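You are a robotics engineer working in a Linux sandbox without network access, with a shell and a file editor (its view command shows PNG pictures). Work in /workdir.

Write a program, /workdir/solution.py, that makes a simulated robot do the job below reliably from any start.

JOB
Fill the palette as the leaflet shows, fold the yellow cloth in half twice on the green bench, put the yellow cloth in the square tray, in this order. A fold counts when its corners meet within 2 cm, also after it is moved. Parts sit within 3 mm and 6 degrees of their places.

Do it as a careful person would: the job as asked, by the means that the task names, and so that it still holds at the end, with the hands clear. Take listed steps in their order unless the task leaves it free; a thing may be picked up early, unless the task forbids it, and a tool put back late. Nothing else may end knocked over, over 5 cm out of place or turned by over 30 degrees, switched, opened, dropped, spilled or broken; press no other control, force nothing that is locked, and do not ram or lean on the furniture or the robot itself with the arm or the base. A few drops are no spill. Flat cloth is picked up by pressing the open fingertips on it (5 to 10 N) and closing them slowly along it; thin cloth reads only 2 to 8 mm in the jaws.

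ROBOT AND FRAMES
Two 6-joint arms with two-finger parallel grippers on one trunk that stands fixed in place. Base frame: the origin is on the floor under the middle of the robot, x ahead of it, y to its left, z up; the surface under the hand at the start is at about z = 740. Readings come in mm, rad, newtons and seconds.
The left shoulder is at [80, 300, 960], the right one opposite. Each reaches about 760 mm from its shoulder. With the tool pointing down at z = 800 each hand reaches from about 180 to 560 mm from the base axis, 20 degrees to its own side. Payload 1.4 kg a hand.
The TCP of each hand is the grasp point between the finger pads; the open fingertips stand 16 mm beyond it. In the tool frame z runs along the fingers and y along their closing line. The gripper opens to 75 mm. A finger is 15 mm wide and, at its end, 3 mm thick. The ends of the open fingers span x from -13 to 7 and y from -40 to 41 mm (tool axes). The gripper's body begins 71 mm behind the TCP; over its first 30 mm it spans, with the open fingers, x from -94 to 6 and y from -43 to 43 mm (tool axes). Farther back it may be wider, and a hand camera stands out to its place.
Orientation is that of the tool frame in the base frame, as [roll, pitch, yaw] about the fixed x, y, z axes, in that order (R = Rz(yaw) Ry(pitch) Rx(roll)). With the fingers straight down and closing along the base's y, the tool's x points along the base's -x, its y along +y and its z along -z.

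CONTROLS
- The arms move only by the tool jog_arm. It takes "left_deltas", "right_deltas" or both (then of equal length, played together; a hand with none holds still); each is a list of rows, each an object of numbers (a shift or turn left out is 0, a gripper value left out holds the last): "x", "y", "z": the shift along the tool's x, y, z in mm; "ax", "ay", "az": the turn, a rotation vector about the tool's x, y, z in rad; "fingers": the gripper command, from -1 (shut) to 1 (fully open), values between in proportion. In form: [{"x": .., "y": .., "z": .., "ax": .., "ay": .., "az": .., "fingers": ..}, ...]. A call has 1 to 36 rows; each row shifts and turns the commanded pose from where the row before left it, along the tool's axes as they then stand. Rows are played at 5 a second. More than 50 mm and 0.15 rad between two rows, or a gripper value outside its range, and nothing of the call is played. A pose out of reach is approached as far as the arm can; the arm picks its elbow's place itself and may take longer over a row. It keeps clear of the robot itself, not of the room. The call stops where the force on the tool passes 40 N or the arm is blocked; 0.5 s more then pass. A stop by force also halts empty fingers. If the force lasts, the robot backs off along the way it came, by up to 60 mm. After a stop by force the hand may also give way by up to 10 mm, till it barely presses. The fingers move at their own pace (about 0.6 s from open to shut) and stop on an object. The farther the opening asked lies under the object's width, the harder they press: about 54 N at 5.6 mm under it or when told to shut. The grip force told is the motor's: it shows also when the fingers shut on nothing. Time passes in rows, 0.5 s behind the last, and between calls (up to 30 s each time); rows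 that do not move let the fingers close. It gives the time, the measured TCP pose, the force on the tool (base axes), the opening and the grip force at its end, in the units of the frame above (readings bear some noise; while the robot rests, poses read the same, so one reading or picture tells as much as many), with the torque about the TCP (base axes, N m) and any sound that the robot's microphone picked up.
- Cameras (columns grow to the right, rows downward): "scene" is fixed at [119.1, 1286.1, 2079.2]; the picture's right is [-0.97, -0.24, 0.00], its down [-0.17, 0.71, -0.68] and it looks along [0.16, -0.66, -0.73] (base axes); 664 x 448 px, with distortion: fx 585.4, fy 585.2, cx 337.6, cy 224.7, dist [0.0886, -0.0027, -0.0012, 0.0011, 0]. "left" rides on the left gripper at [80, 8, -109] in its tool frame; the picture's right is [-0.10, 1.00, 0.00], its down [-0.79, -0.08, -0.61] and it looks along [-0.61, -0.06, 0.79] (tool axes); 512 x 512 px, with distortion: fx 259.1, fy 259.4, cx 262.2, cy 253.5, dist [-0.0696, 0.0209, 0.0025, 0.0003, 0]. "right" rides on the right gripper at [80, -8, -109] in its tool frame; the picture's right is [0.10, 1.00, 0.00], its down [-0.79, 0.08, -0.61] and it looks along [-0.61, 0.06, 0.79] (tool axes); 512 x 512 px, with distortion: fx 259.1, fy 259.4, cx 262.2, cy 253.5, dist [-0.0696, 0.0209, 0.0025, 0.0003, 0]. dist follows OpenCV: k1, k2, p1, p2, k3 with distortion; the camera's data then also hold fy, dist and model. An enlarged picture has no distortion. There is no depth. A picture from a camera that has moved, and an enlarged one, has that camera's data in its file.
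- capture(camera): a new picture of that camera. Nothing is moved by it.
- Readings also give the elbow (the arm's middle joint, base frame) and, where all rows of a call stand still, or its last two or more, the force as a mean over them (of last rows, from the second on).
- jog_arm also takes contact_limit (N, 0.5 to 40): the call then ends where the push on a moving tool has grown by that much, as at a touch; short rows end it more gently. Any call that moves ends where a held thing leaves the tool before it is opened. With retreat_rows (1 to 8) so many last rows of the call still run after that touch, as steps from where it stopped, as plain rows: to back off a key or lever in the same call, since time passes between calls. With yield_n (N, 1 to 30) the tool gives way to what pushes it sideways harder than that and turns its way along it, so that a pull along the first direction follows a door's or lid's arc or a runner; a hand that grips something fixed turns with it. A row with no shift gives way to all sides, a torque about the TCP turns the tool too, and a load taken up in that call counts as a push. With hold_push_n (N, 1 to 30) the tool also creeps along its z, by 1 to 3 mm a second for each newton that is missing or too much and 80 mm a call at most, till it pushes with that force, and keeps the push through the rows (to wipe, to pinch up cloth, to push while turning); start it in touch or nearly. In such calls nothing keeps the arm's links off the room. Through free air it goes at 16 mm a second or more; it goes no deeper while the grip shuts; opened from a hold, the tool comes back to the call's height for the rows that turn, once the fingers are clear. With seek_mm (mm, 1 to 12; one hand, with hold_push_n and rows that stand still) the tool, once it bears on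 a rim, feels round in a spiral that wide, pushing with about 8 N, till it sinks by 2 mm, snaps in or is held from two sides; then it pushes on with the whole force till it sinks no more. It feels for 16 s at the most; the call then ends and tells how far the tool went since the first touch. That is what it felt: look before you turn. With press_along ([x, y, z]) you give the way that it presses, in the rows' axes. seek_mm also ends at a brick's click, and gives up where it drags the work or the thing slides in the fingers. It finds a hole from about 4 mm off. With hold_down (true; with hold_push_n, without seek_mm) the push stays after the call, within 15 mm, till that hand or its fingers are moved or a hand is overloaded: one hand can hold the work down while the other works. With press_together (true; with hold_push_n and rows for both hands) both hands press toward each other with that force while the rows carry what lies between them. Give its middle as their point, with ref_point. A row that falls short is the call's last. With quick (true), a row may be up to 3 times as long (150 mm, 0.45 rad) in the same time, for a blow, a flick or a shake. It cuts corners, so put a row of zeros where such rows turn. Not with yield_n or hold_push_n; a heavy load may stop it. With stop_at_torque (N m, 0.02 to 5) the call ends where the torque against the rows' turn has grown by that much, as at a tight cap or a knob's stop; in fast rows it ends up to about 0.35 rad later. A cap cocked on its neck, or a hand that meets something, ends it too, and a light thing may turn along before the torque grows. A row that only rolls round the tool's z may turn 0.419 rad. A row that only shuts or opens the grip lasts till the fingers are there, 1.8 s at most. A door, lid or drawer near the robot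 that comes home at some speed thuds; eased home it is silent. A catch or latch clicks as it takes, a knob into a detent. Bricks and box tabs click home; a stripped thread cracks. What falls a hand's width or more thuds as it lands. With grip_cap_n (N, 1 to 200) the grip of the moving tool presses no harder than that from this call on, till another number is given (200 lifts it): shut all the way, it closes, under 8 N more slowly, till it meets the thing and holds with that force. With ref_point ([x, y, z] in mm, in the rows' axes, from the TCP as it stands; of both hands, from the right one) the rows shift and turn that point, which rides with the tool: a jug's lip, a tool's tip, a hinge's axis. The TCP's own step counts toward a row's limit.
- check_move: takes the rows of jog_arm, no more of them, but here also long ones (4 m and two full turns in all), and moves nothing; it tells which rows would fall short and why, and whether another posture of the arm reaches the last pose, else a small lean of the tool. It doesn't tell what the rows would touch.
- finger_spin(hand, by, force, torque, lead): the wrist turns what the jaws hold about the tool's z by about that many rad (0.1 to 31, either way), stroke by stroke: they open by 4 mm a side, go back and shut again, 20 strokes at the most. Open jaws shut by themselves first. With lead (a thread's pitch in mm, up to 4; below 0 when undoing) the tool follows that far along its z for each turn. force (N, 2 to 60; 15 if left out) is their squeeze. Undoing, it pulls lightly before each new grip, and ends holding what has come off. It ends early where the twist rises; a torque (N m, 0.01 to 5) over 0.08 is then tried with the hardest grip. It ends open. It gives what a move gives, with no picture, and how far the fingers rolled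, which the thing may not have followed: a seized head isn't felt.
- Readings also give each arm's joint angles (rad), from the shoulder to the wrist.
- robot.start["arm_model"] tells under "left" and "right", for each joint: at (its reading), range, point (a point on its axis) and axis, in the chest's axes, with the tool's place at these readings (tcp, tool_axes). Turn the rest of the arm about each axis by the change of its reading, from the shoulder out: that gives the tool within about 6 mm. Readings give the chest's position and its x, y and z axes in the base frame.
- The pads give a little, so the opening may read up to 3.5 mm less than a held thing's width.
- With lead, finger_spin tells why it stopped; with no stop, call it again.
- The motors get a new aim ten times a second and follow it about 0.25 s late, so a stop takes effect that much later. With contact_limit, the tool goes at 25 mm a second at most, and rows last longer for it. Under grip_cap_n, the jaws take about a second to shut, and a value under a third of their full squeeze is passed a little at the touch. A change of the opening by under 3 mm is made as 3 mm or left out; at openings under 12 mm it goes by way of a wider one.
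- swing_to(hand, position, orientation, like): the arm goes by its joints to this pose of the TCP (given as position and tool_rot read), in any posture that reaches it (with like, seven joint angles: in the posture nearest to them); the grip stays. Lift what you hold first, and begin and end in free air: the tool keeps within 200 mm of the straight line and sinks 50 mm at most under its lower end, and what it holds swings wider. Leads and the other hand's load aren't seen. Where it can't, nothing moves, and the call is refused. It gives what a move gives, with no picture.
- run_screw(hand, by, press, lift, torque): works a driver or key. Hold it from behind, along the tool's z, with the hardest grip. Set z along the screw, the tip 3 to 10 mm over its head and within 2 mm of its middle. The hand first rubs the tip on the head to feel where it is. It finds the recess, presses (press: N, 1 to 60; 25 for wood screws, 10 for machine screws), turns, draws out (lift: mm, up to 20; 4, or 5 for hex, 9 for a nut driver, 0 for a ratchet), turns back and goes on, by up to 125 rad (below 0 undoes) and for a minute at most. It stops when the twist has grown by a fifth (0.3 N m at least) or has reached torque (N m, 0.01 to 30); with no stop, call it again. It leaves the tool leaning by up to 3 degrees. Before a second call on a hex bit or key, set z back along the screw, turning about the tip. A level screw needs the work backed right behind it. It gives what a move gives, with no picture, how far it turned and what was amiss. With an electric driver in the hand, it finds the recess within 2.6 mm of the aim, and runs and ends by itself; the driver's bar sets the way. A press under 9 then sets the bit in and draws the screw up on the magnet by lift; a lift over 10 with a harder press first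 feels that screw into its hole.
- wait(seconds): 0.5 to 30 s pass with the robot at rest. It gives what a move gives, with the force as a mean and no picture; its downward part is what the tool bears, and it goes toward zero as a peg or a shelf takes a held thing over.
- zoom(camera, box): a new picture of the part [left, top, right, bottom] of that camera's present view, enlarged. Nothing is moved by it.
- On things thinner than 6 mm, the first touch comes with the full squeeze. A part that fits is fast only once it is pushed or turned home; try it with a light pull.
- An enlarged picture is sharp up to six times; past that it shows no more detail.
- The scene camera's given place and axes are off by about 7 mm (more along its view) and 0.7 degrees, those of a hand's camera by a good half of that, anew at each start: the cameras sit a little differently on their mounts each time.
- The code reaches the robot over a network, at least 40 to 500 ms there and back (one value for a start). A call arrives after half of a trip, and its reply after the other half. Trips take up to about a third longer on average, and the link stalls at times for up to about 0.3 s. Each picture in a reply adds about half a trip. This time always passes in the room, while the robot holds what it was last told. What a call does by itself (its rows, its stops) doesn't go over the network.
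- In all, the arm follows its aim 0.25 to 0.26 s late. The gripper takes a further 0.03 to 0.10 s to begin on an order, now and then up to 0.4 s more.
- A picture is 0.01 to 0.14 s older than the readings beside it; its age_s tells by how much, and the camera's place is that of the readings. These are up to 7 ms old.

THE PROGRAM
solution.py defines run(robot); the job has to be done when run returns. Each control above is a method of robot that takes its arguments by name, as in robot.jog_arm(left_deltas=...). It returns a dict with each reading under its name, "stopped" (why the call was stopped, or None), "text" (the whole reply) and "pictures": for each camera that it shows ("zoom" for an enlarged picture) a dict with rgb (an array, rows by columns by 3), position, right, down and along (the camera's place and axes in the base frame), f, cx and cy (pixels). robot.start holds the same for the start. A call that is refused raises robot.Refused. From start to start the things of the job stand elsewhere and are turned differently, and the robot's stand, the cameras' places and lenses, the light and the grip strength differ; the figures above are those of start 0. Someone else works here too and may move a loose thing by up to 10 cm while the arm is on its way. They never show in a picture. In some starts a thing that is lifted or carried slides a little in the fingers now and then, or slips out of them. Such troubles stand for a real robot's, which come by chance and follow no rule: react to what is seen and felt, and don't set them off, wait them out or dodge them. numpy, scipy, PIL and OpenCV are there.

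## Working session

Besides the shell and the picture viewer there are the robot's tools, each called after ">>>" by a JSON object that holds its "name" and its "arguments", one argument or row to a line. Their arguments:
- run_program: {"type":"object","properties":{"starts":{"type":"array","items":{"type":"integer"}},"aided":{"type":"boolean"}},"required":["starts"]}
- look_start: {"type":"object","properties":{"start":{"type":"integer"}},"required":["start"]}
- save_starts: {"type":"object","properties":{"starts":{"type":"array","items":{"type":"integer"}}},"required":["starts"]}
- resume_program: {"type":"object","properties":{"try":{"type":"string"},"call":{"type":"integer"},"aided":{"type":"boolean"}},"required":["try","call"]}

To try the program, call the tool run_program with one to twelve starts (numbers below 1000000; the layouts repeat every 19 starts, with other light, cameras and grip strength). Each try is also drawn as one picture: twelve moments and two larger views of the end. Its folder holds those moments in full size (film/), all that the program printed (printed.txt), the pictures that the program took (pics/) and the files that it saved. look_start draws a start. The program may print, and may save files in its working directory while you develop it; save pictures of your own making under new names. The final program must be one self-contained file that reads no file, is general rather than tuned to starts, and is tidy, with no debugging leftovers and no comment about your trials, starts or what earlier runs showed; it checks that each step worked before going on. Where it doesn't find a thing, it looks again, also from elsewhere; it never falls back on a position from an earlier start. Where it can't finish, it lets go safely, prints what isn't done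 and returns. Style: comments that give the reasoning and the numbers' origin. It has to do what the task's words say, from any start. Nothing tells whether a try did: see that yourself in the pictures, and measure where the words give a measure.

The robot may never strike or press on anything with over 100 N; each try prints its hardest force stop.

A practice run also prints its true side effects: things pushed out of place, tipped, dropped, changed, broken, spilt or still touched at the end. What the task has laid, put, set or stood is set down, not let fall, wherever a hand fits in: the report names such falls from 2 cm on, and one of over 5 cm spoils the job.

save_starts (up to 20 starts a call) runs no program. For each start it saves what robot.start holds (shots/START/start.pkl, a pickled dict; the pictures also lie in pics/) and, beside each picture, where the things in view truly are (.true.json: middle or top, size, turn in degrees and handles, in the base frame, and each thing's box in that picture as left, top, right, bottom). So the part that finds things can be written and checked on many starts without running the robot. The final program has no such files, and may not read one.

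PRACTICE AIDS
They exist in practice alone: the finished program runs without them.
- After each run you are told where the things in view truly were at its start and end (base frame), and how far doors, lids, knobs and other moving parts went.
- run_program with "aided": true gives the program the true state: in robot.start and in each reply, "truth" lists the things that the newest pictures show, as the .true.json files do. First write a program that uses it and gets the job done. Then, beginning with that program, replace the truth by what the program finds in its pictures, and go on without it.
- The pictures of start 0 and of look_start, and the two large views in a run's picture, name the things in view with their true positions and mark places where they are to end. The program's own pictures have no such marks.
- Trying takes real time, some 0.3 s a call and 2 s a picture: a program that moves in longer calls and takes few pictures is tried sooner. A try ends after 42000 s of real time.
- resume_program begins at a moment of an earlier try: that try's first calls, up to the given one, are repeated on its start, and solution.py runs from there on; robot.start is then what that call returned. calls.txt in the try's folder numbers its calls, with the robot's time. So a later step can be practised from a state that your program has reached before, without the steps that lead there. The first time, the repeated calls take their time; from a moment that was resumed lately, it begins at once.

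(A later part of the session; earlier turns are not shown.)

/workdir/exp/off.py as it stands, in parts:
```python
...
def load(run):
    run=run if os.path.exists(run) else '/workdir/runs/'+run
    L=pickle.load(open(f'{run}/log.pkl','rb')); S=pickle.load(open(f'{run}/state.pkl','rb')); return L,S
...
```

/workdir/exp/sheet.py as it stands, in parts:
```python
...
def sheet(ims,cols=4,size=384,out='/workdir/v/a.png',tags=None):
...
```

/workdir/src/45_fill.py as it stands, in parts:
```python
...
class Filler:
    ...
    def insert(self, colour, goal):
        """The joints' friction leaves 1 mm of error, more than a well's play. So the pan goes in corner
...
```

View /workdir/v/a.png

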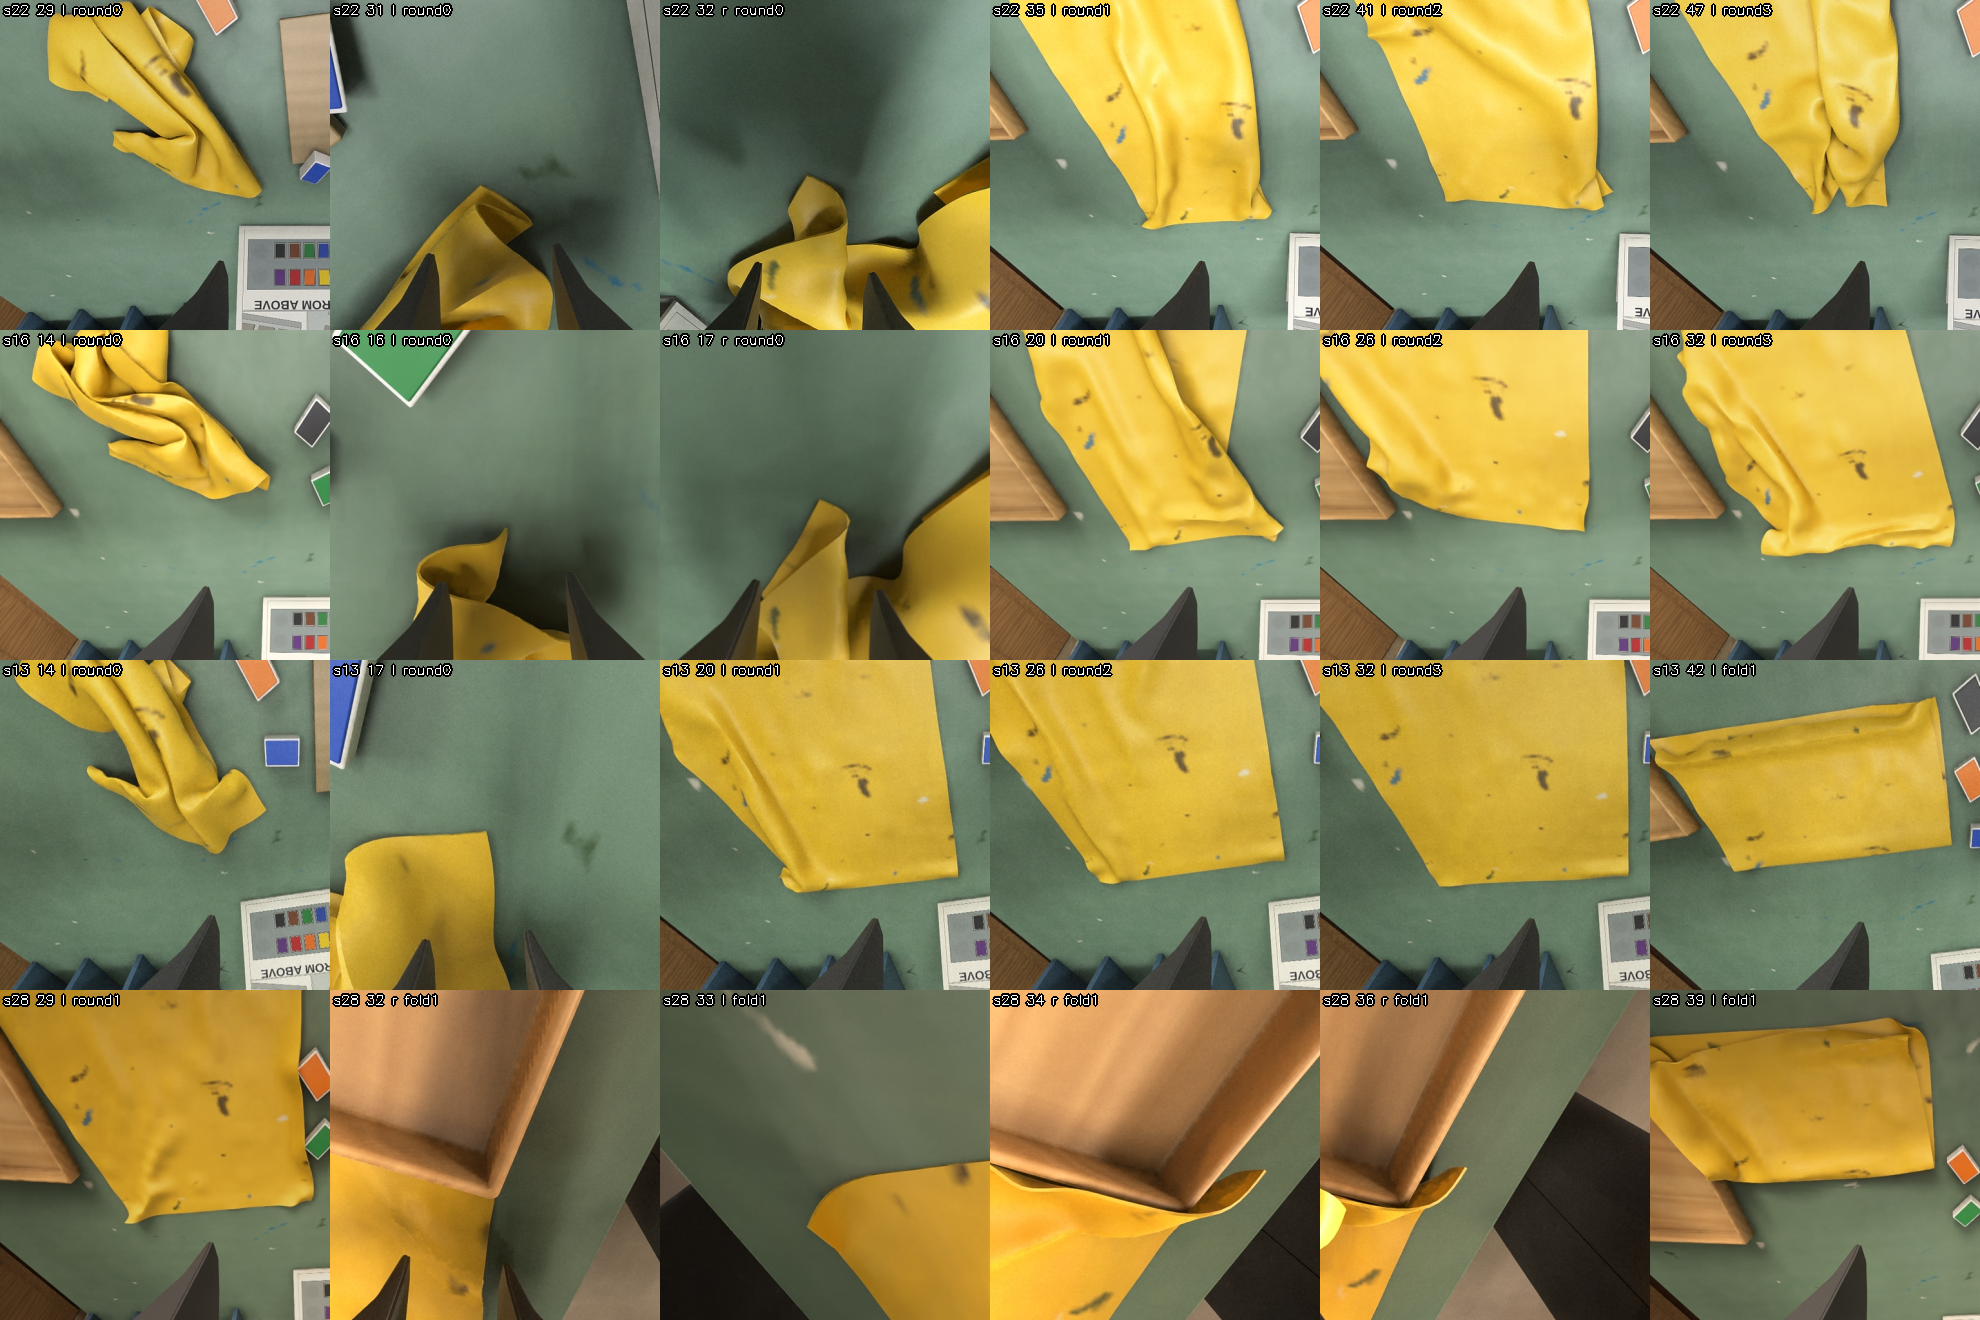

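```bash
cd /workdir && python3 -c "import mujoco; print(mujoco.__version__)"; python3 -m pip list 2>/dev/null | head -60; nproc; python3 - <<'E'
import pickle
L=pickle.load(open('runs/028_start28/log.pkl','rb'))
print(L[30].keys())
for i in range(25,len(L)):
    t=L[i].get('truth')
    if t: print(i,L[i]['cam'],L[i]['tag'],[ (k,v.get('centre')) for k,v in t.items() if 'tray' in k] if isinstance(t,dict) else '')
E
sed -n 120,140p runs/028_start28/calls.txt | cut -c1-200
```

```text
3.10.0
2
dict_keys(['cam', 'tag', 'pic', 'read', 'width', 'errors', 'given', 'wb', 'truth', 'time', 'call', 'poses', 'widths'])
25 right round0 [('square tray', [395.0, -236.0, 755.0])]
26 left round0 [('square tray', [395.0, -236.0, 755.0])]
27 left round1 [('square tray', [395.0, -236.0, 755.0])]
28 right round1 [('square tray', [395.0, -236.0, 755.0])]
29 left round1 [('square tray', [395.0, -236.0, 755.0])]
30 right round1 [('square tray', [395.0, -236.0, 755.0])]
31 left fold1 [('square tray', [395.0, -236.0, 755.0])]
32 right fold1 [('square tray', [395.0, -236.0, 755.0])]
33 left fold1 [('square tray', [395.0, -236.0, 755.0])]
34 right fold1 [('square tray', [395.0, -236.0, 755.0])]
35 left fold1 [('square tray', [395.0, -236.0, 755.0])]
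36 right fold1 [('square tray', [395.0, -236.0, 755.0])]
37 left fold1 [('square tray', [394.0, -239.0, 755.0])]
38 right fold1 [('square tray', [394.0, -239.0, 755.0])]
39 left fold1 [('square tray', [394.0, -239.0, 755.0])]
40 right fold1 [('square tray', [394.0, -239.0, 755.0])]
41 right fold2 [('square tray', [394.0, -239.0, 755.0])]
42 right fold2 [('square tray', [398.0, -225.0, 759.0])]
43 scene fold2 [('square tray', [420.0, -197.0, 1046.0])]
44 right fold2 [('square tray', [425.0, -69.0, 833.0])]
45 right fold2 [('square tray', [427.0, -130.0, 805.0])]
46 right fold2 [('square tray', [473.0, -165.0, 766.0])]
47 left fold2 [('square tray', [473.0, -167.0, 758.0])]
48 right fold2 [('square tray', [473.0, -167.0, 758.0])]
49 left fold2 [('square tray', [473.0, -167.0, 758.0])]
50 right fold2 [('square tray', [473.0, -167.0, 758.0])]
51 right tray [('square tray', [473.0, -167.0, 758.0])]
120 225.4 s wait
121 225.7 s zoom
122 226.2 s zoom
123 231.0 s jog_arm
124 232.5 s jog_arm
125 233.8 s wait
126 234.2 s zoom
127 235.6 s jog_arm
128 236.6 s jog_arm
129 237.8 s jog_arm
130 244.3 s jog_arm
131 245.5 s jog_arm
132 246.5 s jog_arm
133 247.8 s wait
134 248.1 s zoom
135 249.5 s jog_arm
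136 250.6 s jog_arm
137 251.8 s jog_arm
138 257.2 s jog_arm
139 258.6 s jog_arm
140 260.1 s jog_arm
```

```bash
cd /workdir && cat src/10_base.py
```

```text
import cv2
import numpy as np
from scipy import ndimage
from scipy.optimize import least_squares
from scipy.spatial.transform import Rotation

# Lengths are in mm and angles in rad. A pose is a 4 x 4 matrix in the base frame.
DEG = np.pi / 180
UP = np.array([0.0, 0.0, 1.0])
BENCH = 740.0  # height of the bench top; the calibration takes it as its datum


class GiveUp(Exception):
    """A step can't be done."""


class Disturbed(Exception):
    """A move didn't run as planned; the step has to look again and start over."""


# ------------------------------------------------------------------ geometry

def rot_x(a):
    c, s = np.cos(a), np.sin(a)
    return np.array([[1, 0, 0], [0, c, -s], [0, s, c]])


def rot_y(a):
    c, s = np.cos(a), np.sin(a)
    return np.array([[c, 0, s], [0, 1, 0], [-s, 0, c]])


def rot_z(a):
    c, s = np.cos(a), np.sin(a)
    return np.array([[c, -s, 0], [s, c, 0], [0, 0, 1]])


def rot(vector):
    return cv2.Rodrigues(np.array(vector, float))[0]


def rot_vector(R):
    return Rotation.from_matrix(R).as_rotvec()


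def pose(p=(0, 0, 0), R=np.eye(3)):
    T = np.eye(4)
    T[:3, :3], T[:3, 3] = R, p
    return T


def inverse(T):
    return pose(-T[:3, :3].T @ T[:3, 3], T[:3, :3].T)


def apply(T, points):
    return np.asarray(points, float) @ T[:3, :3].T + T[:3, 3]


def shifted(T, by):
    return pose(T[:3, 3] + by, T[:3, :3])


def norm(v):
    return np.linalg.norm(v, axis=-1)


def unit(v):
    v = np.asarray(v, float)
    return v / np.maximum(norm(v), 1e-9)[..., None]


def heading(v):
    return np.arctan2(v[1], v[0])


def level(angle):
    """The level unit vector with that heading."""
    return np.array([np.cos(angle), np.sin(angle), 0.0])


def wrap(angle):
    return (angle + np.pi) % (2 * np.pi) - np.pi


def at_height(xy, z):
    return np.array([xy[0], xy[1], z], float)


def hand_down(yaw, lean=0.0, toward=None):
    """Fingers down with the camera looking along `yaw`, then leant so that they point `toward` a heading."""
    toward = yaw if toward is None else toward
    return rot_z(toward) @ rot_y(-lean) @ rot_z(yaw - toward) @ rot_y(np.pi)


# ------------------------------------------------------------------ the arms

# Link lengths of robot.start["arm_model"], brought to zero angles. Joints: base yaw, three
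# parallel pitches, wrist yaw, roll. The left arm is the mirror image of the right one.
UPPER_ARM, FOREARM, WRIST, SHOULDER_OUT = 264.0, np.array([-60.0, 0, 245.0]), 74.0, 20.0
WRIST_TO_TCP = np.array([44.0, 0, 166.3])
# The joints' ranges. The arm is straight at an elbow angle of 0.24 rad; near that it jitters and may flip.
JOINT_LOW = np.array([-2.5, -1.53, 0.45, -1.53, -1.53, -2.05])
JOINT_HIGH = np.array([2.5, 2.05, 3.05, 1.53, 1.53, 2.05])
ROW_MM, ROW_RAD, CALL_ROWS = 45.0, 0.135, 36  # just inside the limits of jog_arm
ROW_JOINT = 0.16  # what a joint follows in one row without falling behind
JAW = 75.0
# What the calibration expects of an arm (see Arm.set_errors), and the spread about it.
USUAL_ERRORS = np.r_[np.zeros(6), np.array([0.3, 0.1, 0.9]) * DEG, np.zeros(9)]
ERROR_SPREAD = np.r_[np.array([0.7, 0.6, 0.6, 2.0, 2.0, 3.0, 0.3, 0.3, 0.3]) * DEG,
                     np.full(3, 4.0), np.full(3, 0.4 * DEG), np.full(3, 4.0)]


def hand_points(opening):
    """Outermost points of a hand (tool axes): four of the fingertips, then finger roots, camera and wrist motors."""
    tip, root = opening / 2 + 2.5, max(43, opening / 2 + 30)
    return np.array([[x, side * y, z] for x, y, z in
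                     [(6, tip, 16), (-4, tip, 16), (10, root, -68), (-94, root, -68), (98, 22, -95), (98, 22, -130),
                      (-95, 45, -170), (5, 45, -170), (-95, 45, -280), (5, 45, -280)] for side in (-1, 1)], float)


class Arm:
    """Kinematics of one arm, and the map between the poses that are read and the true ones."""

    def __init__(self, name, start):
        self.name = name
        self.side = 1 if name == "left" else -1
        self.base = np.array([60.0, 300.0 * self.side, 960.0])
        self.update(start)
        self.aim = self.read                # the commanded pose, in the terms of the readings
        self.opening = self.width           # the commanded opening
        self.given_mount = inverse(self.read) @ camera_pose(start["pictures"][name])
        self.white_balance = np.ones(3, np.float32)
        self.set_errors(USUAL_ERRORS)
        self.lens = View(start["pictures"][name], self)

    def update(self, reply):
        turn = Rotation.from_euler("xyz", reply[self.name + "_tool_rot"]).as_matrix()
        self.read = pose(reply[self.name + "_position"], turn)
        self.width = reply[self.name + "_gripper_width"]
        self.force = np.array(reply[self.name + "_ft_force"])

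    def set_errors(self, errors):
        """Six joint zero errors, three sags, the camera's shift and turn, and the TCP's error amid its work space."""
        self.errors = errors
        middle = self.joints(pose(self.base + [330, 0, -160], hand_down(0)))
        self.offset = errors[15:18] + (self.forward(middle) - self.forward(middle + self.bend(middle)))[:3, 3]
        self.mount = pose(self.given_mount[:3, 3] + errors[9:12], rot(errors[12:15]) @ self.given_mount[:3, :3])

    def bend(self, q):
        """How far the links stand from their motors: a zero error, and a sag that grows with the lever."""
        upper, fore, hand = np.sin(q[1]), np.sin(q[1] + q[2] - 0.24), np.sin(q[1] + q[2] + q[3])
        levers = [0, upper + 0.6 * fore + 0.2 * hand - 0.8, fore + 0.3 * hand - 0.9, hand, 0, 0]
        return self.errors[:6] + np.r_[0, self.errors[6:9], 0, 0] * levers

    def forward(self, q):
        pitch = np.cumsum(q[1:4])
        wrist = (rot_y(pitch[0]) @ UP * UPPER_ARM + rot_y(pitch[1]) @ FOREARM
                 + rot_y(pitch[2]) @ UP * WRIST + [SHOULDER_OUT, 0, 0])
        R = rot_z(q[0]) @ rot_y(pitch[2]) @ rot_x(q[4]) @ rot_z(q[5])
        return pose(self.base + rot_z(q[0]) @ wrist + R @ WRIST_TO_TCP, R)

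    def joints(self, T):
        """The elbow-up joint angles of a pose; too far away, they are those of the straight arm."""
        wrist = T[:3, 3] - T[:3, :3] @ WRIST_TO_TCP - self.base
        yaw = heading(wrist)
        M = rot_z(-yaw) @ T[:3, :3]
        pitch = np.arctan2(M[0, 2], M[2, 2]) % (2 * np.pi)
        out = norm(wrist[:2]) - SHOULDER_OUT - WRIST * np.sin(pitch)
        up = wrist[2] - WRIST * np.cos(pitch)
        fore = norm(FOREARM)
        bow = np.arccos(np.clip((out ** 2 + up ** 2 - UPPER_ARM ** 2 - fore ** 2) / (2 * UPPER_ARM * fore), -1, 1))
        shoulder = np.arctan2(out, up) - np.arctan2(fore * np.sin(bow), UPPER_ARM + fore * np.cos(bow))
        elbow = bow + np.arctan2(-FOREARM[0], FOREARM[2])
        return np.array([yaw, shoulder, elbow, pitch - shoulder - elbow,
                         -np.arcsin(np.clip(M[1, 2], -1, 1)), np.arctan2(M[1, 0], M[1, 1])])

    def true_of(self, read):
        q = self.joints(read)
        return shifted(self.forward(q + self.bend(q)), self.offset)

    def motors_for(self, T):
        q = self.joints(shifted(T, -self.offset))
        return q - self.bend(q - self.bend(q))

    def read_of(self, T):
        return self.forward(self.motors_for(T))

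    def slack(self, T):
        """How far (rad) the nearest joint is from its end at a true pose; below 0 it is out of reach."""
        q = self.joints(shifted(T, -self.offset))
        both = np.array([q, q - self.bend(q)])  # the links have their stops, the motors their ranges
        # Near the straight arm, the elbow turns about three times as fast as the other joints.
        return min((both - JOINT_LOW).min(), (JOINT_HIGH - both).min(), (q[2] - JOINT_LOW[2]) / 3)

    def within_reach(self, T):
        """A waypoint in free air, or the nearest that the joints allow."""
        if self.slack(T) > 0.02:
            return T
        q = np.clip(self.joints(shifted(T, -self.offset)), JOINT_LOW + 0.12, JOINT_HIGH - 0.12)
        return shifted(self.forward(q), self.offset)

    @property
    def pose(self):
        return self.true_of(self.read)

    @property
    def goal(self):
        """The true pose that the present command stands for."""
        return self.true_of(self.aim)

    def between(self, start, q_end, share):
        """A straight line for the TCP, with the turn of a move by joints, which never winds the wrist up."""
        q_start = self.joints(start)
        by_joints = self.forward(q_start + share * (q_end - q_start))
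        straight = pose((1 - share) * start[:3, 3] + share * self.forward(q_end)[:3, 3], by_joints[:3, :3])
        for part in np.linspace(1, 0, 11):
            T = shifted(by_joints, part * (straight[:3, 3] - by_joints[:3, 3]))
            q = self.joints(T)
            if np.all(q > JOINT_LOW) and np.all(q < JOINT_HIGH):
                break
        return T


class Rig:
    """The robot: moves in true poses, and pictures with true camera poses."""

    def __init__(self, robot):
        self.robot = robot
        self.left, self.right = Arm("left", robot.start), Arm("right", robot.start)
        self.arms = (self.left, self.right)
        self.moved = False

    def other(self, arm):
        return self.right if arm is self.left else self.left

    def take(self, reply):
        for arm in self.arms:
            arm.update(reply)
        return reply

    def wait(self, seconds=0.5):
        self.take(self.robot.wait(seconds=seconds))

    def rest(self):
        """Waits till the hands stand still. Once they were seen to swing, one calm reading may be chance."""
        needed = int(self.moved)
        for _ in range(12):
            if needed == 0:
                break
            before = [arm.read for arm in self.arms]
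            self.wait()
            gone = max(norm(arm.read[:3, 3] - T[:3, 3]) for arm, T in zip(self.arms, before))
            needed = needed - 1 if gone < 0.5 else 1 + (gone > 1.5)
        self.moved = False

    def send(self, rows, **options):
        """Plays rows ({arm: list}); gives why they were stopped, or None."""
        self.moved = True
        for first in range(0, len(next(iter(rows.values()))), CALL_ROWS):
            deltas = {arm.name + "_deltas": part[first:first + CALL_ROWS] for arm, part in rows.items()}
            reply = self.take(self.robot.jog_arm(**deltas, **options))
            if reply["stopped"] or "out of reach" in reply["text"]:
                return reply["stopped"] or "the hand fell short"
        return None

    def play(self, paths, step=ROW_MM, opening=None, loaded=False, **options):
        """Moves the arms together through true poses ({arm: [poses]}), `step` mm a row at most.

        `loaded` tells that the hands are meant to end held back by something.
        """
        aims = {arm: [arm.aim] for arm in paths}
        for ends in zip(*paths.values()):
            if any(arm.slack(T) < 0 for arm, T in zip(paths, ends)):
                raise Disturbed("a pose is out of reach")
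            goals = [arm.motors_for(T) for arm, T in zip(paths, ends)]
            count = 1
            while True:
                legs = [[aims[arm][-1]] + [arm.between(aims[arm][-1], q, (i + 1) / count) for i in range(count)]
                        for arm, q in zip(paths, goals)]
                steps = [inverse(a) @ b for leg in legs for a, b in zip(leg, leg[1:])]
                turns = [np.abs(np.diff([arm.joints(T) for T in leg], axis=0)).max() for arm, leg in zip(paths, legs)]
                excess = max(max(norm(d[:3, 3]) / step, norm(rot_vector(d[:3, :3])) / ROW_RAD) for d in steps)
                excess = max(excess, min(max(turns) / ROW_JOINT, 30 / count)) / (3 if options.get("quick") else 1)
                if excess <= 1:
                    break
                count = int(np.ceil(count * excess))
            for arm, leg in zip(paths, legs):
                aims[arm] += leg[1:]
        rows = {}
        for arm, chain in aims.items():
            if opening is not None:
                arm.opening = opening
            steps = [inverse(a) @ b for a, b in zip(chain, chain[1:])]
            rows[arm] = [dict(zip(("x", "y", "z", "ax", "ay", "az", "fingers"),
                                  map(float, [*d[:3, 3], *rot_vector(d[:3, :3]), finger_command(arm.opening)])))
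                         for d in steps]
        stopped = self.send(rows, **options)
        for arm, chain in aims.items():
            # The robot doesn't tell its command, and shifts it at stops and after pressing. In free
            # air the tool rests within 5 mm of it, so the readings draw the belief back.
            miss = inverse(chain[-1]) @ arm.read
            share = 1.0 if stopped else 0.0 if loaded else 1.0 if norm(miss[:3, 3]) > 7 else 0.4
            arm.aim = chain[-1] @ pose(share * miss[:3, 3], rot(share * rot_vector(miss[:3, :3])))
        return stopped

    def move_both(self, paths, **options):
        stopped = self.play(paths, **options)
        if stopped:
            raise Disturbed(stopped)

    def move(self, arm, *path, **options):
        self.move_both({arm: list(path)}, **options)

    def settle(self, goals, within=1.5, tries=4):
        """Takes out what the joints' friction leaves between the hands and their poses ({arm: pose})."""
        for _ in range(tries):
            off = {arm: [T] for arm, T in goals.items() if norm(T[:3, 3] - arm.pose[:3, 3]) > within}
            if not off:
                return
            for arm in off:
                arm.aim = arm.read
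            self.move_both(off)

    def fingers(self, arms, opening, rows=1, **options):
        """Brings the jaws to an opening, evenly over so many rows."""
        steps = {arm: [{"fingers": finger_command(w)} for w in np.linspace(arm.opening, opening, rows + 1)[1:]] for arm in arms}
        for arm in arms:
            arm.opening = opening
        return self.send(steps, **options)

    def look(self, arm, point=None, span=None):
        """A picture of a hand's camera; with a point, enlarged so that it is `span` mm wide there."""
        self.rest()  # a picture is older than the pose that comes with it
        if point is None:
            picture = self.robot.capture(camera=arm.name)["pictures"][arm.name]
        else:
            local = apply(inverse(arm.pose @ arm.mount), point)
            half = np.clip(span / 2 * arm.lens.focal[0] / norm(local), 43, 255)
            middle = np.clip(arm.lens.pixels(local), half, 512 - half)
            box = [int(v) for v in (*(middle - half), *(middle + half))]
            picture = self.robot.zoom(camera=arm.name, box=box)["pictures"]["zoom"]
        arm.read = camera_pose(picture) @ inverse(arm.given_mount)
        return View(picture, arm)


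def finger_command(opening):
    return float(np.clip(2 * opening / JAW - 1, -1, 1))


def camera_pose(picture):
    axes = np.column_stack([picture["right"], picture["down"], picture["along"]])
    return pose(picture["position"], Rotation.from_matrix(axes).as_matrix())
```

```bash
cd /workdir && cat src/35_bench.py exp/dev.py
```

```text
# ------------------------------------------------------------------ the bench

# Under white light the bench has a hue of 85 to 110 degrees and a saturation near 0.18; board
# and tray have 30 to 35 and 0.4 to 0.55, the cloth 37 to 50 (60 in a glare) and 0.6 or more.
TIPS = np.array([1.0, 0.0, 16.0])  # the middle of the fingertips' ends, in tool axes


def hue_and_saturation(colour):
    hsv = cv2.cvtColor(np.asarray(colour, np.float32).reshape(-1, 1, 3), cv2.COLOR_RGB2HSV).reshape(np.shape(colour))
    return hsv[..., 0], hsv[..., 1]


def materials(view):
    """Masks of the bench's green, of wood and of the cloth's yellow."""
    hue, saturation = hue_and_saturation(blur(view.colour, 0.7))
    clear = view.clear_of_hand()
    green = (hue > 62) & (hue < 135) & (saturation > 0.085) & (saturation < 0.32)
    yellow = (hue < 64) & (saturation > np.interp(hue, [33, 38, 50], [1.0, 0.55, 0.38]))
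    wood = (hue > 27) & (hue < 42) & (saturation > 0.25) & (saturation < 0.66) & ~yellow
    return green & clear, wood & clear, yellow & clear


def depth_inside(mask, cell):
    """How far (mm) each cell of a mask lies from its edge."""
    return cv2.distanceTransform(mask.astype(np.uint8), cv2.DIST_L2, cv2.DIST_MASK_PRECISE) * cell


def largest_part(mask):
    labels, count = ndimage.label(mask)
    return labels == np.bincount(labels.ravel(), minlength=2)[1:].argmax() + 1


def on_tips(point, R):
    """The TCP pose that puts the fingertips at a point."""
    return pose(point - R @ TIPS, R)


def tips_of(T):
    return apply(T, TIPS)


class Bench:
    """Maps of the bench, from pictures that both hands take from high above it."""

    grid = Grid((100, -600), (860, 760), 3.0)

    def __init__(self, views, palette):
        self.views, grid = views, self.grid
        votes = np.zeros((5,) + grid.shape)
        for view in views:
            green, wood, yellow = materials(view)
            # At half a pan's height, a cell is free air if bench or board shows behind it.
            for index, (mask, height) in enumerate([(green, 0), (wood, 9), (yellow, 5), (green | wood, 14), (view.clear_of_hand(), 14)]):
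                votes[index] += view.from_above(mask, grid, BENCH + height)
        green, self.wood, yellow, free = votes[:4] > 0.5 * np.maximum(votes[4], 1)
        self.bare = ndimage.binary_opening(votes[0] > 0.5, iterations=2)
        self.cloth = largest_part(ndimage.binary_opening(yellow, iterations=2))
        self.to_cloth = depth_inside(~self.cloth, grid.cell)
        points = grid.points(PALETTE_TOP)
        local = apply(inverse(palette), points)
        self.palette = within(local[..., 0], local[..., 1], np.add(PALETTE_HALF, 4))
        x, y = points[..., 0], points[..., 1]
        self.near = np.percentile(np.where(green, x, np.inf).min(1)[green.any(1)], 30)
        self.right_end = np.percentile(np.where(green, y, np.inf).min(0)[green.any(0)], 30)
        # All else that stands there is either large, as the leaflet and the shelves are, or may be a pan.
        standing = ~free & ~self.palette & (self.to_cloth > 6)
        solid = depth_inside(depth_inside(~standing, grid.cell) < 7, grid.cell) > 40
        self.large = depth_inside(~solid, grid.cell) < 36
        self.small = standing & ~self.large & (x > self.near)
        self.far = ndimage.minimum_filter1d(np.where(self.large & (x > 450), x, x.max()).min(1), 11)

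    def has_room(self, points):
        """Whether points are clear of what stands at the back; the leaflet leans back by 0.73 mm a mm."""
        far = np.interp(points[:, 1], self.grid.low[1] + np.arange(len(self.far)) * self.grid.cell, self.far)
        return np.all(points[:, 0] < far + 0.6 * (points[:, 2] - BENCH))

    def allows(self, arm, T, floor=BENCH + 30, margin=0.05, opening=JAW):
        """Whether the arm reaches T, with the hand's body above `floor` and all of the hand in free room."""
        body = apply(T, hand_points(opening)[4:])
        return body[:, 2].min() > floor and hand_is_clear(arm, T, BENCH - 25, margin, opening) and self.has_room(body)


def survey(rig, palette):
    """Looks over the whole bench with both hands, near to far, and parks them."""
    views = []
    rig.move_both({arm: [above(arm)] for arm in rig.arms}, opening=JAW)
    for x, z, lean in ((250, 1020, 0.0), (380, 1000, 0.15), (460, 1020, 0.42)):
        rig.move_both({arm: [pose([x, y, z], hand_down(0, lean))] for arm, y in zip(rig.arms, (330, -180))})
        views += [rig.look(arm) for arm in rig.arms]
    rig.move(rig.right, parked(rig.right))
    return Bench(views, palette)


def above(arm, height=BENCH + 130, T=None):
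    """A pose, or the present one, raised till the fingertips are at a height; far out it also draws back."""
    low = arm.goal if T is None else T
    T = shifted(low, UP * max(0, height - tips_of(low)[2]))
    while arm.slack(T) < 0.02 and norm(T[:2, 3] - arm.base[:2]) > 300:
        T = shifted(T, -5 * level(heading(T[:3, 3] - arm.base)))
    return T if arm.slack(T) >= 0 else arm.within_reach(low)


def draw_back(rig):
    """Raises both hands, and takes those that are near the middle out toward their own sides."""
    rig.move_both({arm: [above(arm, BENCH + 100)] for arm in rig.arms})
    rig.move_both({arm: [above(arm, BENCH + 130, shifted(arm.goal, [0, arm.side * max(0, 200 - arm.side * arm.goal[1, 3]), 0]))] for arm in rig.arms})


def hover(rig, bench, arm, point, distance, turn=0.0):
    """Brings a hand's camera to look at a point from as steeply above as it gets; tells whether it could."""
    outward = heading(point - arm.base)
    for lean in np.arange(0, 0.9, 0.08):
        for yaw in (turn, turn + 0.9, turn - 0.9, 1.7, -1.7):
            T = camera_on(arm, hand_down(outward + yaw, lean, outward), point, distance, (0, -0.55))
            if tips_of(T)[2] > BENCH + 70 and bench.allows(arm, T, BENCH + 90, 0.08):
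                rig.move(arm, above(arm, min(tips_of(T)[2], BENCH + 100)), T)
                return True
    return False


def leaning(arm, tips, yaw, margin=0.08):
    """The fingertips at a point, the hand turned to `yaw` and leant outward no more than the reach needs."""
    for lean in np.arange(0, 1.5, 0.05):
        T = on_tips(tips, hand_down(yaw, lean, heading(tips - arm.base)))
        if arm.slack(T) > margin:
            return T
    raise Disturbed("a point is out of reach")


def yaw_of(T):
    return heading(np.cross(T[:3, 1], UP))


def stances(bench, arm, tips, across):
    """The poses with the fingertips on a point and the jaws closing along a heading, each with its cost."""
    for yaw in (across - np.pi / 2, across + np.pi / 2):
        for lean in np.arange(-0.49, 0.71, 0.07):
            T = on_tips(tips, hand_down(yaw, lean))
            if bench.allows(arm, T, BENCH + 25, 0.07) and arm.slack(shifted(T, UP * 35)) > 0.02:
                yield abs(lean) + 0.2 * abs(arm.joints(T)[5]), T


def stance(bench, arm, tips, across):
    return min(stances(bench, arm, tips, across), key=lambda each: each[0], default=(0, None))[1]


def pinch(rig, grips, opening, force):
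    """Presses the open fingertips on cloth ({arm: pose}) from close above, and shuts them slowly along it."""
    over = {arm: shifted(T, UP * 10) for arm, T in grips.items()}
    rig.move_both({arm: [T] for arm, T in over.items()}, step=20, opening=opening)
    rig.settle(over, 1.5, 3)
    rig.play({arm: [shifted(T, -UP * 2)] for arm, T in grips.items()}, step=6)
    # The soft joints take two seconds to build up the push. The jaws shut by 4 mm a row, since they mangle steps under 3 mm.
    down, building = unit(sum(T[:3, :3].T @ -UP for T in grips.values())), [opening] * 9
    for _ in range(3):
        rows = [{"fingers": finger_command(w)} for w in building + [*np.linspace(opening, 0, int(opening / 4) + 1), 0]]
        stopped = rig.send({arm: rows for arm in grips}, hold_push_n=force, press_along=[float(v) for v in down])
        # The robot takes a ridge that shifts in the jaws for a thing that it has lost, and stops.
        if "left the tool" not in (stopped or ""):
            break
        opening = max(arm.width for arm in grips)
        building = [opening] * 2
    for arm in grips:
        arm.opening, arm.aim = 0, arm.read


def draw_cloth_aside(rig, bench, height):
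    """Takes the cloth where it is widest, and draws it to a bare place away from the pans."""
    grid, points = bench.grid, bench.grid.points(BENCH)
    middle = points[np.unravel_index(depth_inside(bench.cloth, grid.cell).argmax(), grid.shape)]
    taken = depth_inside(bench.bare | (bench.to_cloth < 12), grid.cell) < 12
    # A hidden pan most likely lies under the cloth's side that is toward the palette.
    cost = 2.0 * taken + (bench.to_cloth < 35) * np.clip(0.3 + (points[..., 1] - middle[1]) / 100, 0, 1.5)
    moves = []
    for by in (length * level(angle) for length in (70, 100, 130) for angle in np.arange(0, 2 * np.pi, 0.25)):
        for arm in rig.arms:
            if norm((middle + by - arm.base)[:2]) < 540 and 270 < (middle + by)[0] < 510:
                moves.append((grid.sample(cost, points[bench.cloth] + by).mean() + norm(middle - arm.base) / 5000, arm, by))
    _, arm, by = min(moves, key=lambda move: move[0], default=(0, None, None))
    T = arm and stance(bench, arm, middle, heading(cv2.PCACompute(points[bench.cloth], None)[1][0]) + np.pi / 2)
    if T is None:
        raise Disturbed("the hand can't get at the cloth")
    note('aside', arm.name, middle, by)
    rig.move(rig.other(arm), above(rig.other(arm)), parked(rig.other(arm)))
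    rig.move(arm, above(arm), above(arm, BENCH + 90, T), opening=55)
    pinch(rig, {arm: T}, 55, 5.0)
    rig.play({arm: [leaning(arm, middle + share * by + UP * z, yaw_of(T)) for share, z in ((0, height), (1, height), (1, 12))]}, step=25)
    rig.fingers([arm], 55)
    rig.move(arm, above(arm), parked(arm))


# ---- dev helpers
import pickle,time,os,traceback
np.set_printoptions(precision=1,suppress=True,linewidth=200)
LOG=[]; TAG=['']; TRUTH={}; LIMIT=[900,3,3000]; TROUBLES=[0]; T0=time.time()
class Spy:
    def __init__(s,robot): s.r=robot; s.start=robot.start; s.Refused=robot.Refused; s.time=robot.start.get('time',0); s.note(robot.start); s.last=robot.start
    def note(s,r):
        for t in r.get('truth') or []:
            if 'centre' in t: TRUTH[t['name']]=t
        s.time=r.get('time',s.time); s.last=r
        if 'time' in r: s.reading=r
    def __getattr__(s,n):
        f=getattr(s.r,n)
        def g(**k):
            s.calls=s.__dict__.get('calls',0)+1
            if s.time-s.start.get('time',0)>LIMIT[0] or time.time()-T0>LIMIT[2]: raise KeyboardInterrupt('watchdog time')
            if TROUBLES[0]>LIMIT[1]: raise KeyboardInterrupt('watchdog troubles')
            r=f(**k); s.note(r)
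            if 'time' in r and 'yellow cloth' in TRUTH: print(s.calls,TAG[0],r['time'],r['left_position'],r['right_position'],r['left_gripper_width'],r['right_gripper_width'],r['left_ft_force'][2],r['right_ft_force'][2],TRUTH['yellow cloth']['own_corners'],file=open('trace.txt','a'))
            odd=[x for x in r if len(x)>22 and 'joint' not in x and 'times' not in x]
            if odd or r.get('stopped'): note('  call',s.calls,n,r.get('stopped'),[(x,r[x]) for x in odd])
            return r
        return g
_look=Rig.look
def look(self,arm,*a):
    v=_look(self,arm,*a)
    LOG.append(dict(cam=arm.name,tag=TAG[0],pic=dict(rgb=v.rgb,f=v.focal[0],fy=v.focal[1],cx=v.centre[0],cy=v.centre[1],dist=v.dist),read=v.read,width=v.width,errors=arm.errors.copy(),given=arm.given_mount,wb=arm.white_balance,
        truth={k:dict(t) for k,t in TRUTH.items()},time=self.robot.time,call=self.robot.__dict__.get('calls',0),poses={a.name:a.pose for a in self.arms},widths={a.name:a.width for a in self.arms}))
    v.index=len(LOG)-1
    return v
Rig.look=look
def save(**k): pickle.dump(LOG,open('log.pkl','wb')); pickle.dump(k,open('state.pkl','wb'))
def true_pose(name):
    t=TRUTH[name]; return pose(t['centre'],rot_z(t['yaw']*DEG))
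START=int(os.path.basename(os.getcwd()).split('start')[-1].split('_')[0]) if 'start' in os.path.basename(os.getcwd()) else -1
def setup(robot,fresh=False):
    "rig with the calibration cached for this start"
    robot=Spy(robot); f=f'/workdir/cal/{START}.pkl'
    if os.path.exists(f) and not fresh:
        c=pickle.load(open(f,'rb'))
        if 'left' not in robot.start.get('pictures',{}) or 'right' not in robot.start['pictures']:
            robot.start=dict(robot.wait(seconds=.5)); robot.start['pictures']={n:dict(p,rgb=np.zeros((512,512,3),'u1')) for n,p in c['pics'].items()}
        rig=Rig(robot)
        for a in rig.arms: a.given_mount=c[a.name]['given']; a.set_errors(c[a.name]['errors']); a.white_balance=c[a.name]['wb']
        return rig,c['pal']
    rig=Rig(robot); TAG[0]='cal'; pal=calibrate(rig)
    pics={n:{k:v for k,v in robot.start['pictures'][n].items() if k!='rgb'} for n in ('left','right')}
    c={a.name:dict(given=a.given_mount,errors=a.errors,wb=a.white_balance) for a in rig.arms}|dict(pal=pal,pics=pics)
    pickle.dump(c,open('cal.pkl','wb'))
    try: pickle.dump(c,open(f,'wb'))
    except Exception as e: print('cannot cache',e)
    return rig,pal
def scene(rig,box=None,tag=None):
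    p=(rig.robot.capture(camera='scene')['pictures']['scene'] if box is None else rig.robot.zoom(camera='scene',box=box)['pictures']['zoom'])
    LOG.append(dict(cam='scene',tag=tag or TAG[0],pic=p,truth={k:dict(t) for k,t in TRUTH.items()},time=rig.robot.time,call=rig.robot.calls))
def scene_at(rig,p,size=500,tag=None):
    c=rig.robot.start['pictures'].get('scene') or pickle.load(open(f'/workdir/shots/{START}/start.pkl','rb'))['pictures']['scene']
    q=apply(inverse(camera_pose(c)),p); u=q[:2]/q[2]*c['f']+[c['cx'],c['cy']]; h=size/2/q[2]*c['f']
    u=np.clip(u,h,[664-h,448-h]); scene(rig,[int(u[0]-h),int(u[1]-h),int(u[0]+h),int(u[1]+h)],tag)
def own(): return np.array(TRUTH['yellow cloth']['own_corners'])
def run(robot):
    t0=time.time(); rig=None
    try:
        rig,pal=setup(robot); main(rig,pal)
    except (Exception,KeyboardInterrupt) as e:
        tb=traceback.extract_tb(e.__traceback__); print('EXC',repr(e)[:150],[(f.name,f.lineno) for f in tb][1:])
    finally:
        save(**STATE); print('real',round(time.time()-t0),rig and rig.robot.time)
STATE={}
def note(*a):
    TROUBLES[0]+=str(a[0]).startswith('TROUBLE'); print(*a,file=open('notes.txt','a'))
def pan_errs(pans):
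    o=[]
    for p in pans:
        tn=min([k for k in TRUTH if 'paint' in k],key=lambda k:norm(p.middle-TRUTH[k]['centre'])); u=TRUTH[tn]
        o.append(f"{p.hue}/{tn.split()[0]} {p.middle-u['centre']} {np.arccos(p.pose[2,2])/DEG:.0f}/{u['tilt']} {p.shade:.2f}")
    return o
```

```bash
mkdir -p /workdir/sim && cd /workdir/sim && cat > t0.py <<'E'
import mujoco,numpy as np,time,sys
n=int(sys.argv[1]); dt=float(sys.argv[2]); solver=sys.argv[3]
xml=f'''<mujoco><option timestep="{dt}" integrator="implicitfast" solver="{solver}" tolerance="1e-6" iterations="40" jacobian="sparse"/>
<size memory="200M"/>
<worldbody><geom type="plane" size="1 1 .1" friction="0.8"/>
<flexcomp name="c" type="grid" count="{n} {n} 1" spacing="{.308/(n-1)} {.308/(n-1)} .01" pos="0 0 .17" euler="0 80 0" mass=".02" radius="0.001" dim="2">
<contact condim="3" solref="0.006 1" selfcollide="auto" friction="0.8"/>
<edge equality="true" solref="0.005 1"/>
<elasticity young="3e5" poisson="0" thickness="0.001" elastic2d="bend" damping="0.001"/>
</flexcomp></worldbody></mujoco>'''
m=mujoco.MjModel.from_xml_string(xml); d=mujoco.MjData(m)
for k in range(4):
    t=time.time()
    for i in range(int(.5/dt)): mujoco.mj_step(m,d)
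    print(round(d.time,2),'real/sim',round((time.time()-t)/.5,1),'ncon',d.ncon,'nefc',d.nefc,'z',d.flexvert_xpos[:,2].max().round(4),d.flexvert_xpos[:,2].min().round(4))
E
export OMP_NUM_THREADS=1; timeout 100 python3 t0.py 21 0.002 CG; timeout 100 python3 t0.py 16 0.002 CG; lscpu | grep -E 'Model name|Flags' | cut -c1-200
```

```text
0.5 real/sim 2.3 ncon 65 nefc 1500 z 0.0263 -0.0096
1.0 real/sim 2.1 ncon 50 nefc 1440 z 0.0372 -0.0138
1.5 real/sim 1.9 ncon 50 nefc 1440 z 0.0012 -0.0219
2.0 real/sim 2.0 ncon 50 nefc 1440 z 0.0009 -0.0206
0.5 real/sim 3.0 ncon 100 nefc 1105 z 0.0214 -0.0136
1.0 real/sim 3.4 ncon 100 nefc 1105 z 0.0009 -0.0144
1.5 real/sim 3.4 ncon 100 nefc 1105 z 0.0013 -0.0142
2.0 real/sim 3.0 ncon 100 nefc 1105 z 0.0037 -0.015bash: lscpu: command not found
```

```bash
cd /workdir && rm -rf sim && python3 - <<'E'
import sys,pickle
sys.path.insert(0,'/workdir/exp'); from sheet import sheet
ims=[];tags=[]
for s,ids in ((16,[19,23,25,28,29,31,34,35]),(22,[33,37,39,43])):
    L=pickle.load(open(f'runs/028_start{s}/log.pkl','rb'))
    for i in ids: ims.append(L[i]['pic']['rgb'][:,:,::-1]); tags.append(f"s{s} {i} {L[i]['cam'][0]} {L[i]['tag']}")
sheet(ims,4,480,tags=tags)
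E
grep round0 runs/028_start16/trace.txt | sed -n '20,40p' | cut -c1-260; grep round1 runs/028_start16/trace.txt | sed -n '20,32p' | cut -c1-260
```

```text
63 round0 96.7 [498.3, 84.0, 758.3] [462.4, -84.9, 767.5] 4.0 34.5 2.3 1.8 [[356.0, 7.0, 741.0], [421.0, -82.0, 741.0], [465.0, -92.0, 741.0], [500.0, 93.0, 741.0]]
64 round0 98.0 [498.3, 84.0, 758.3] [461.6, -84.6, 759.1] 4.0 34.6 1.9 4.4 [[356.0, 7.0, 741.0], [421.0, -82.0, 741.0], [465.0, -92.0, 741.0], [500.0, 93.0, 741.0]]
65 round0 103.7 [498.3, 84.0, 758.2] [463.3, -82.9, 757.9] 4.0 1.8 2.6 8.7 [[356.0, 7.0, 741.0], [421.0, -82.0, 741.0], [463.0, -90.0, 741.0], [500.0, 93.0, 741.0]]
66 round0 105.2 [498.3, 84.0, 758.2] [462.6, -83.0, 759.6] 4.0 1.8 2.7 0.1 [[356.0, 7.0, 741.0], [421.0, -82.0, 741.0], [462.0, -91.0, 741.0], [500.0, 93.0, 741.0]]
67 round0 106.7 [493.4, 86.2, 814.7] [459.4, -84.7, 825.6] 3.9 1.8 -0.4 0.2 [[356.0, 7.0, 741.0], [421.0, -82.0, 741.0], [458.0, -92.0, 807.0], [494.0, 95.0, 796.0]]
68 round0 109.7 [341.7, 57.7, 1062.9] [338.0, -105.7, 1066.0] 3.9 1.8 1.5 -2.0 [[327.0, 67.0, 787.0], [325.0, -87.0, 774.0], [338.0, -114.0, 1047.0], [341.0, 61.0, 1044.0]]
69 round0 110.8 [342.0, 70.6, 1063.1] [337.5, -118.5, 1067.1] 3.9 1.8 1.2 0.7 [[368.0, 90.0, 788.0], [362.0, -89.0, 777.0], [337.0, -126.0, 1048.0], [340.0, 72.0, 1044.0]]
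70 round0 112.0 [342.8, 82.8, 1062.9] [338.0, -131.0, 1068.6] 3.9 1.8 0.3 1.2 [[354.0, 96.0, 787.0], [367.0, -115.0, 780.0], [337.0, -138.0, 1049.0], [340.0, 85.0, 1044.0]]
71 round0 113.3 [343.6, 90.8, 1064.0] [336.3, -138.4, 1067.9] 3.9 1.8 0.0 -0.2 [[355.0, 93.0, 784.0], [353.0, -125.0, 773.0], [337.0, -147.0, 1050.0], [341.0, 92.0, 1045.0]]
72 round0 114.4 [344.3, 95.5, 1066.2] [336.2, -144.0, 1068.8] 3.9 1.8 2.7 0.1 [[346.0, 92.0, 788.0], [367.0, -120.0, 782.0], [336.0, -151.0, 1050.0], [341.0, 95.0, 1048.0]]
73 round0 115.9 [262.2, 86.7, 1069.0] [255.2, -140.8, 1068.8] 3.9 1.8 0.3 1.0 [[232.0, 92.0, 789.0], [247.0, -122.0, 780.0], [256.0, -150.0, 1049.0], [260.0, 90.0, 1050.0]]
74 round0 117.3 [262.2, 87.0, 1068.6] [255.3, -141.0, 1068.8] 3.9 1.8 -0.4 -0.7 [[288.0, 94.0, 787.0], [305.0, -113.0, 786.0], [256.0, -150.0, 1050.0], [260.0, 91.0, 1049.0]]
75 round0 119.0 [536.8, 90.0, 811.3] [529.6, -140.7, 822.7] 3.9 1.8 -0.6 -0.6 [[339.0, 109.0, 741.0], [321.0, -135.0, 741.0], [528.0, -145.0, 804.0], [536.0, 95.0, 793.0]]
76 round0 120.7 [574.3, 88.5, 776.7] [575.1, -141.5, 783.1] 3.9 1.8 0.4 -0.4 [[339.0, 109.0, 741.0], [324.0, -133.0, 741.0], [573.0, -144.0, 763.0], [575.0, 94.0, 759.0]]
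77 round0 122.2 [575.0, 90.4, 775.5] [573.5, -143.4, 780.3] 29.9 29.8 0.0 0.2 [[339.0, 109.0, 741.0], [324.0, -133.0, 741.0], [600.0, -143.0, 748.0], [595.0, 94.0, 741.0]]
78 round0 123.7 [571.4, 90.9, 818.5] [574.1, -141.7, 825.8] 29.9 29.8 -0.5 -0.8 [[339.0, 109.0, 741.0], [324.0, -133.0, 741.0], [600.0, -143.0, 749.0], [596.0, 93.0, 741.0]]
104 round1 171.0 [347.1, 74.1, 759.8] [316.9, -101.5, 763.8] 2.6 36.0 0.6 0.3 [[352.0, 106.0, 746.0], [324.0, -134.0, 741.0], [601.0, -141.0, 747.0], [598.0, 85.0, 741.0]]
105 round1 172.2 [347.0, 74.1, 759.8] [318.9, -101.0, 756.3] 2.6 35.9 0.7 4.1 [[352.0, 106.0, 746.0], [326.0, -136.0, 741.0], [601.0, -141.0, 747.0], [598.0, 85.0, 741.0]]
106 round1 182.1 [346.9, 74.5, 759.8] [325.0, -99.1, 755.7] 2.6 3.2 0.8 9.0 [[352.0, 106.0, 746.0], [317.0, -128.0, 750.0], [591.0, -146.0, 746.0], [591.0, 77.0, 741.0]]
107 round1 183.6 [346.9, 74.5, 759.8] [320.3, -104.0, 761.7] 2.6 3.2 1.1 -1.2 [[352.0, 106.0, 746.0], [312.0, -135.0, 750.0], [588.0, -149.0, 746.0], [587.0, 74.0, 741.0]]
108 round1 185.1 [340.7, 77.1, 817.1] [318.8, -104.8, 824.3] 2.6 3.2 -1.3 -1.7 [[351.0, 107.0, 802.0], [314.0, -137.0, 805.0], [567.0, -163.0, 746.0], [575.0, 60.0, 741.0]]
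109 round1 189.8 [536.4, 62.3, 1066.2] [531.9, -107.8, 1067.5] 2.6 3.1 -4.0 -2.8 [[540.0, 90.0, 1052.0], [519.0, -122.0, 1036.0], [570.0, -143.0, 795.0], [575.0, 61.0, 766.0]]
110 round1 191.1 [536.1, 75.3, 1062.5] [531.4, -117.9, 1062.6] 2.6 3.1 -0.4 2.4 [[539.0, 103.0, 1048.0], [521.0, -140.0, 1038.0], [524.0, -182.0, 795.0], [537.0, 67.0, 759.0]]
111 round1 192.2 [536.4, 87.9, 1065.4] [530.5, -129.8, 1062.5] 2.6 3.1 1.3 0.6 [[540.0, 116.0, 1051.0], [520.0, -150.0, 1039.0], [511.0, -198.0, 797.0], [542.0, 74.0, 762.0]]
112 round1 193.9 [536.9, 95.2, 1069.3] [532.4, -135.1, 1067.4] 2.6 3.1 -2.6 -2.2 [[541.0, 120.0, 1053.0], [520.0, -153.0, 1044.0], [510.0, -198.0, 801.0], [532.0, 75.0, 770.0]]
113 round1 195.8 [614.4, 94.3, 1062.2] [609.8, -133.8, 1065.0] 2.5 3.1 1.2 -0.8 [[621.0, 120.0, 1044.0], [604.0, -156.0, 1047.0], [568.0, -193.0, 807.0], [616.0, 69.0, 764.0]]
114 round1 197.1 [614.4, 94.3, 1060.8] [609.9, -133.9, 1065.2] 2.5 3.1 0.0 -0.3 [[624.0, 119.0, 1046.0], [604.0, -156.0, 1046.0], [612.0, -220.0, 806.0], [600.0, 58.0, 761.0]]
115 round1 199.6 [349.5, 87.8, 820.8] [341.1, -130.1, 821.8] 2.5 3.1 0.2 0.7 [[352.0, 118.0, 807.0], [321.0, -149.0, 790.0], [461.0, -195.0, 742.0], [574.0, 74.0, 750.0]]
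116 round1 201.1 [306.8, 89.3, 779.2] [300.5, -129.0, 779.7] 2.5 3.1 0.3 0.4 [[310.0, 120.0, 765.0], [286.0, -146.0, 741.0], [463.0, -202.0, 742.0], [574.0, 73.0, 751.0]]
```

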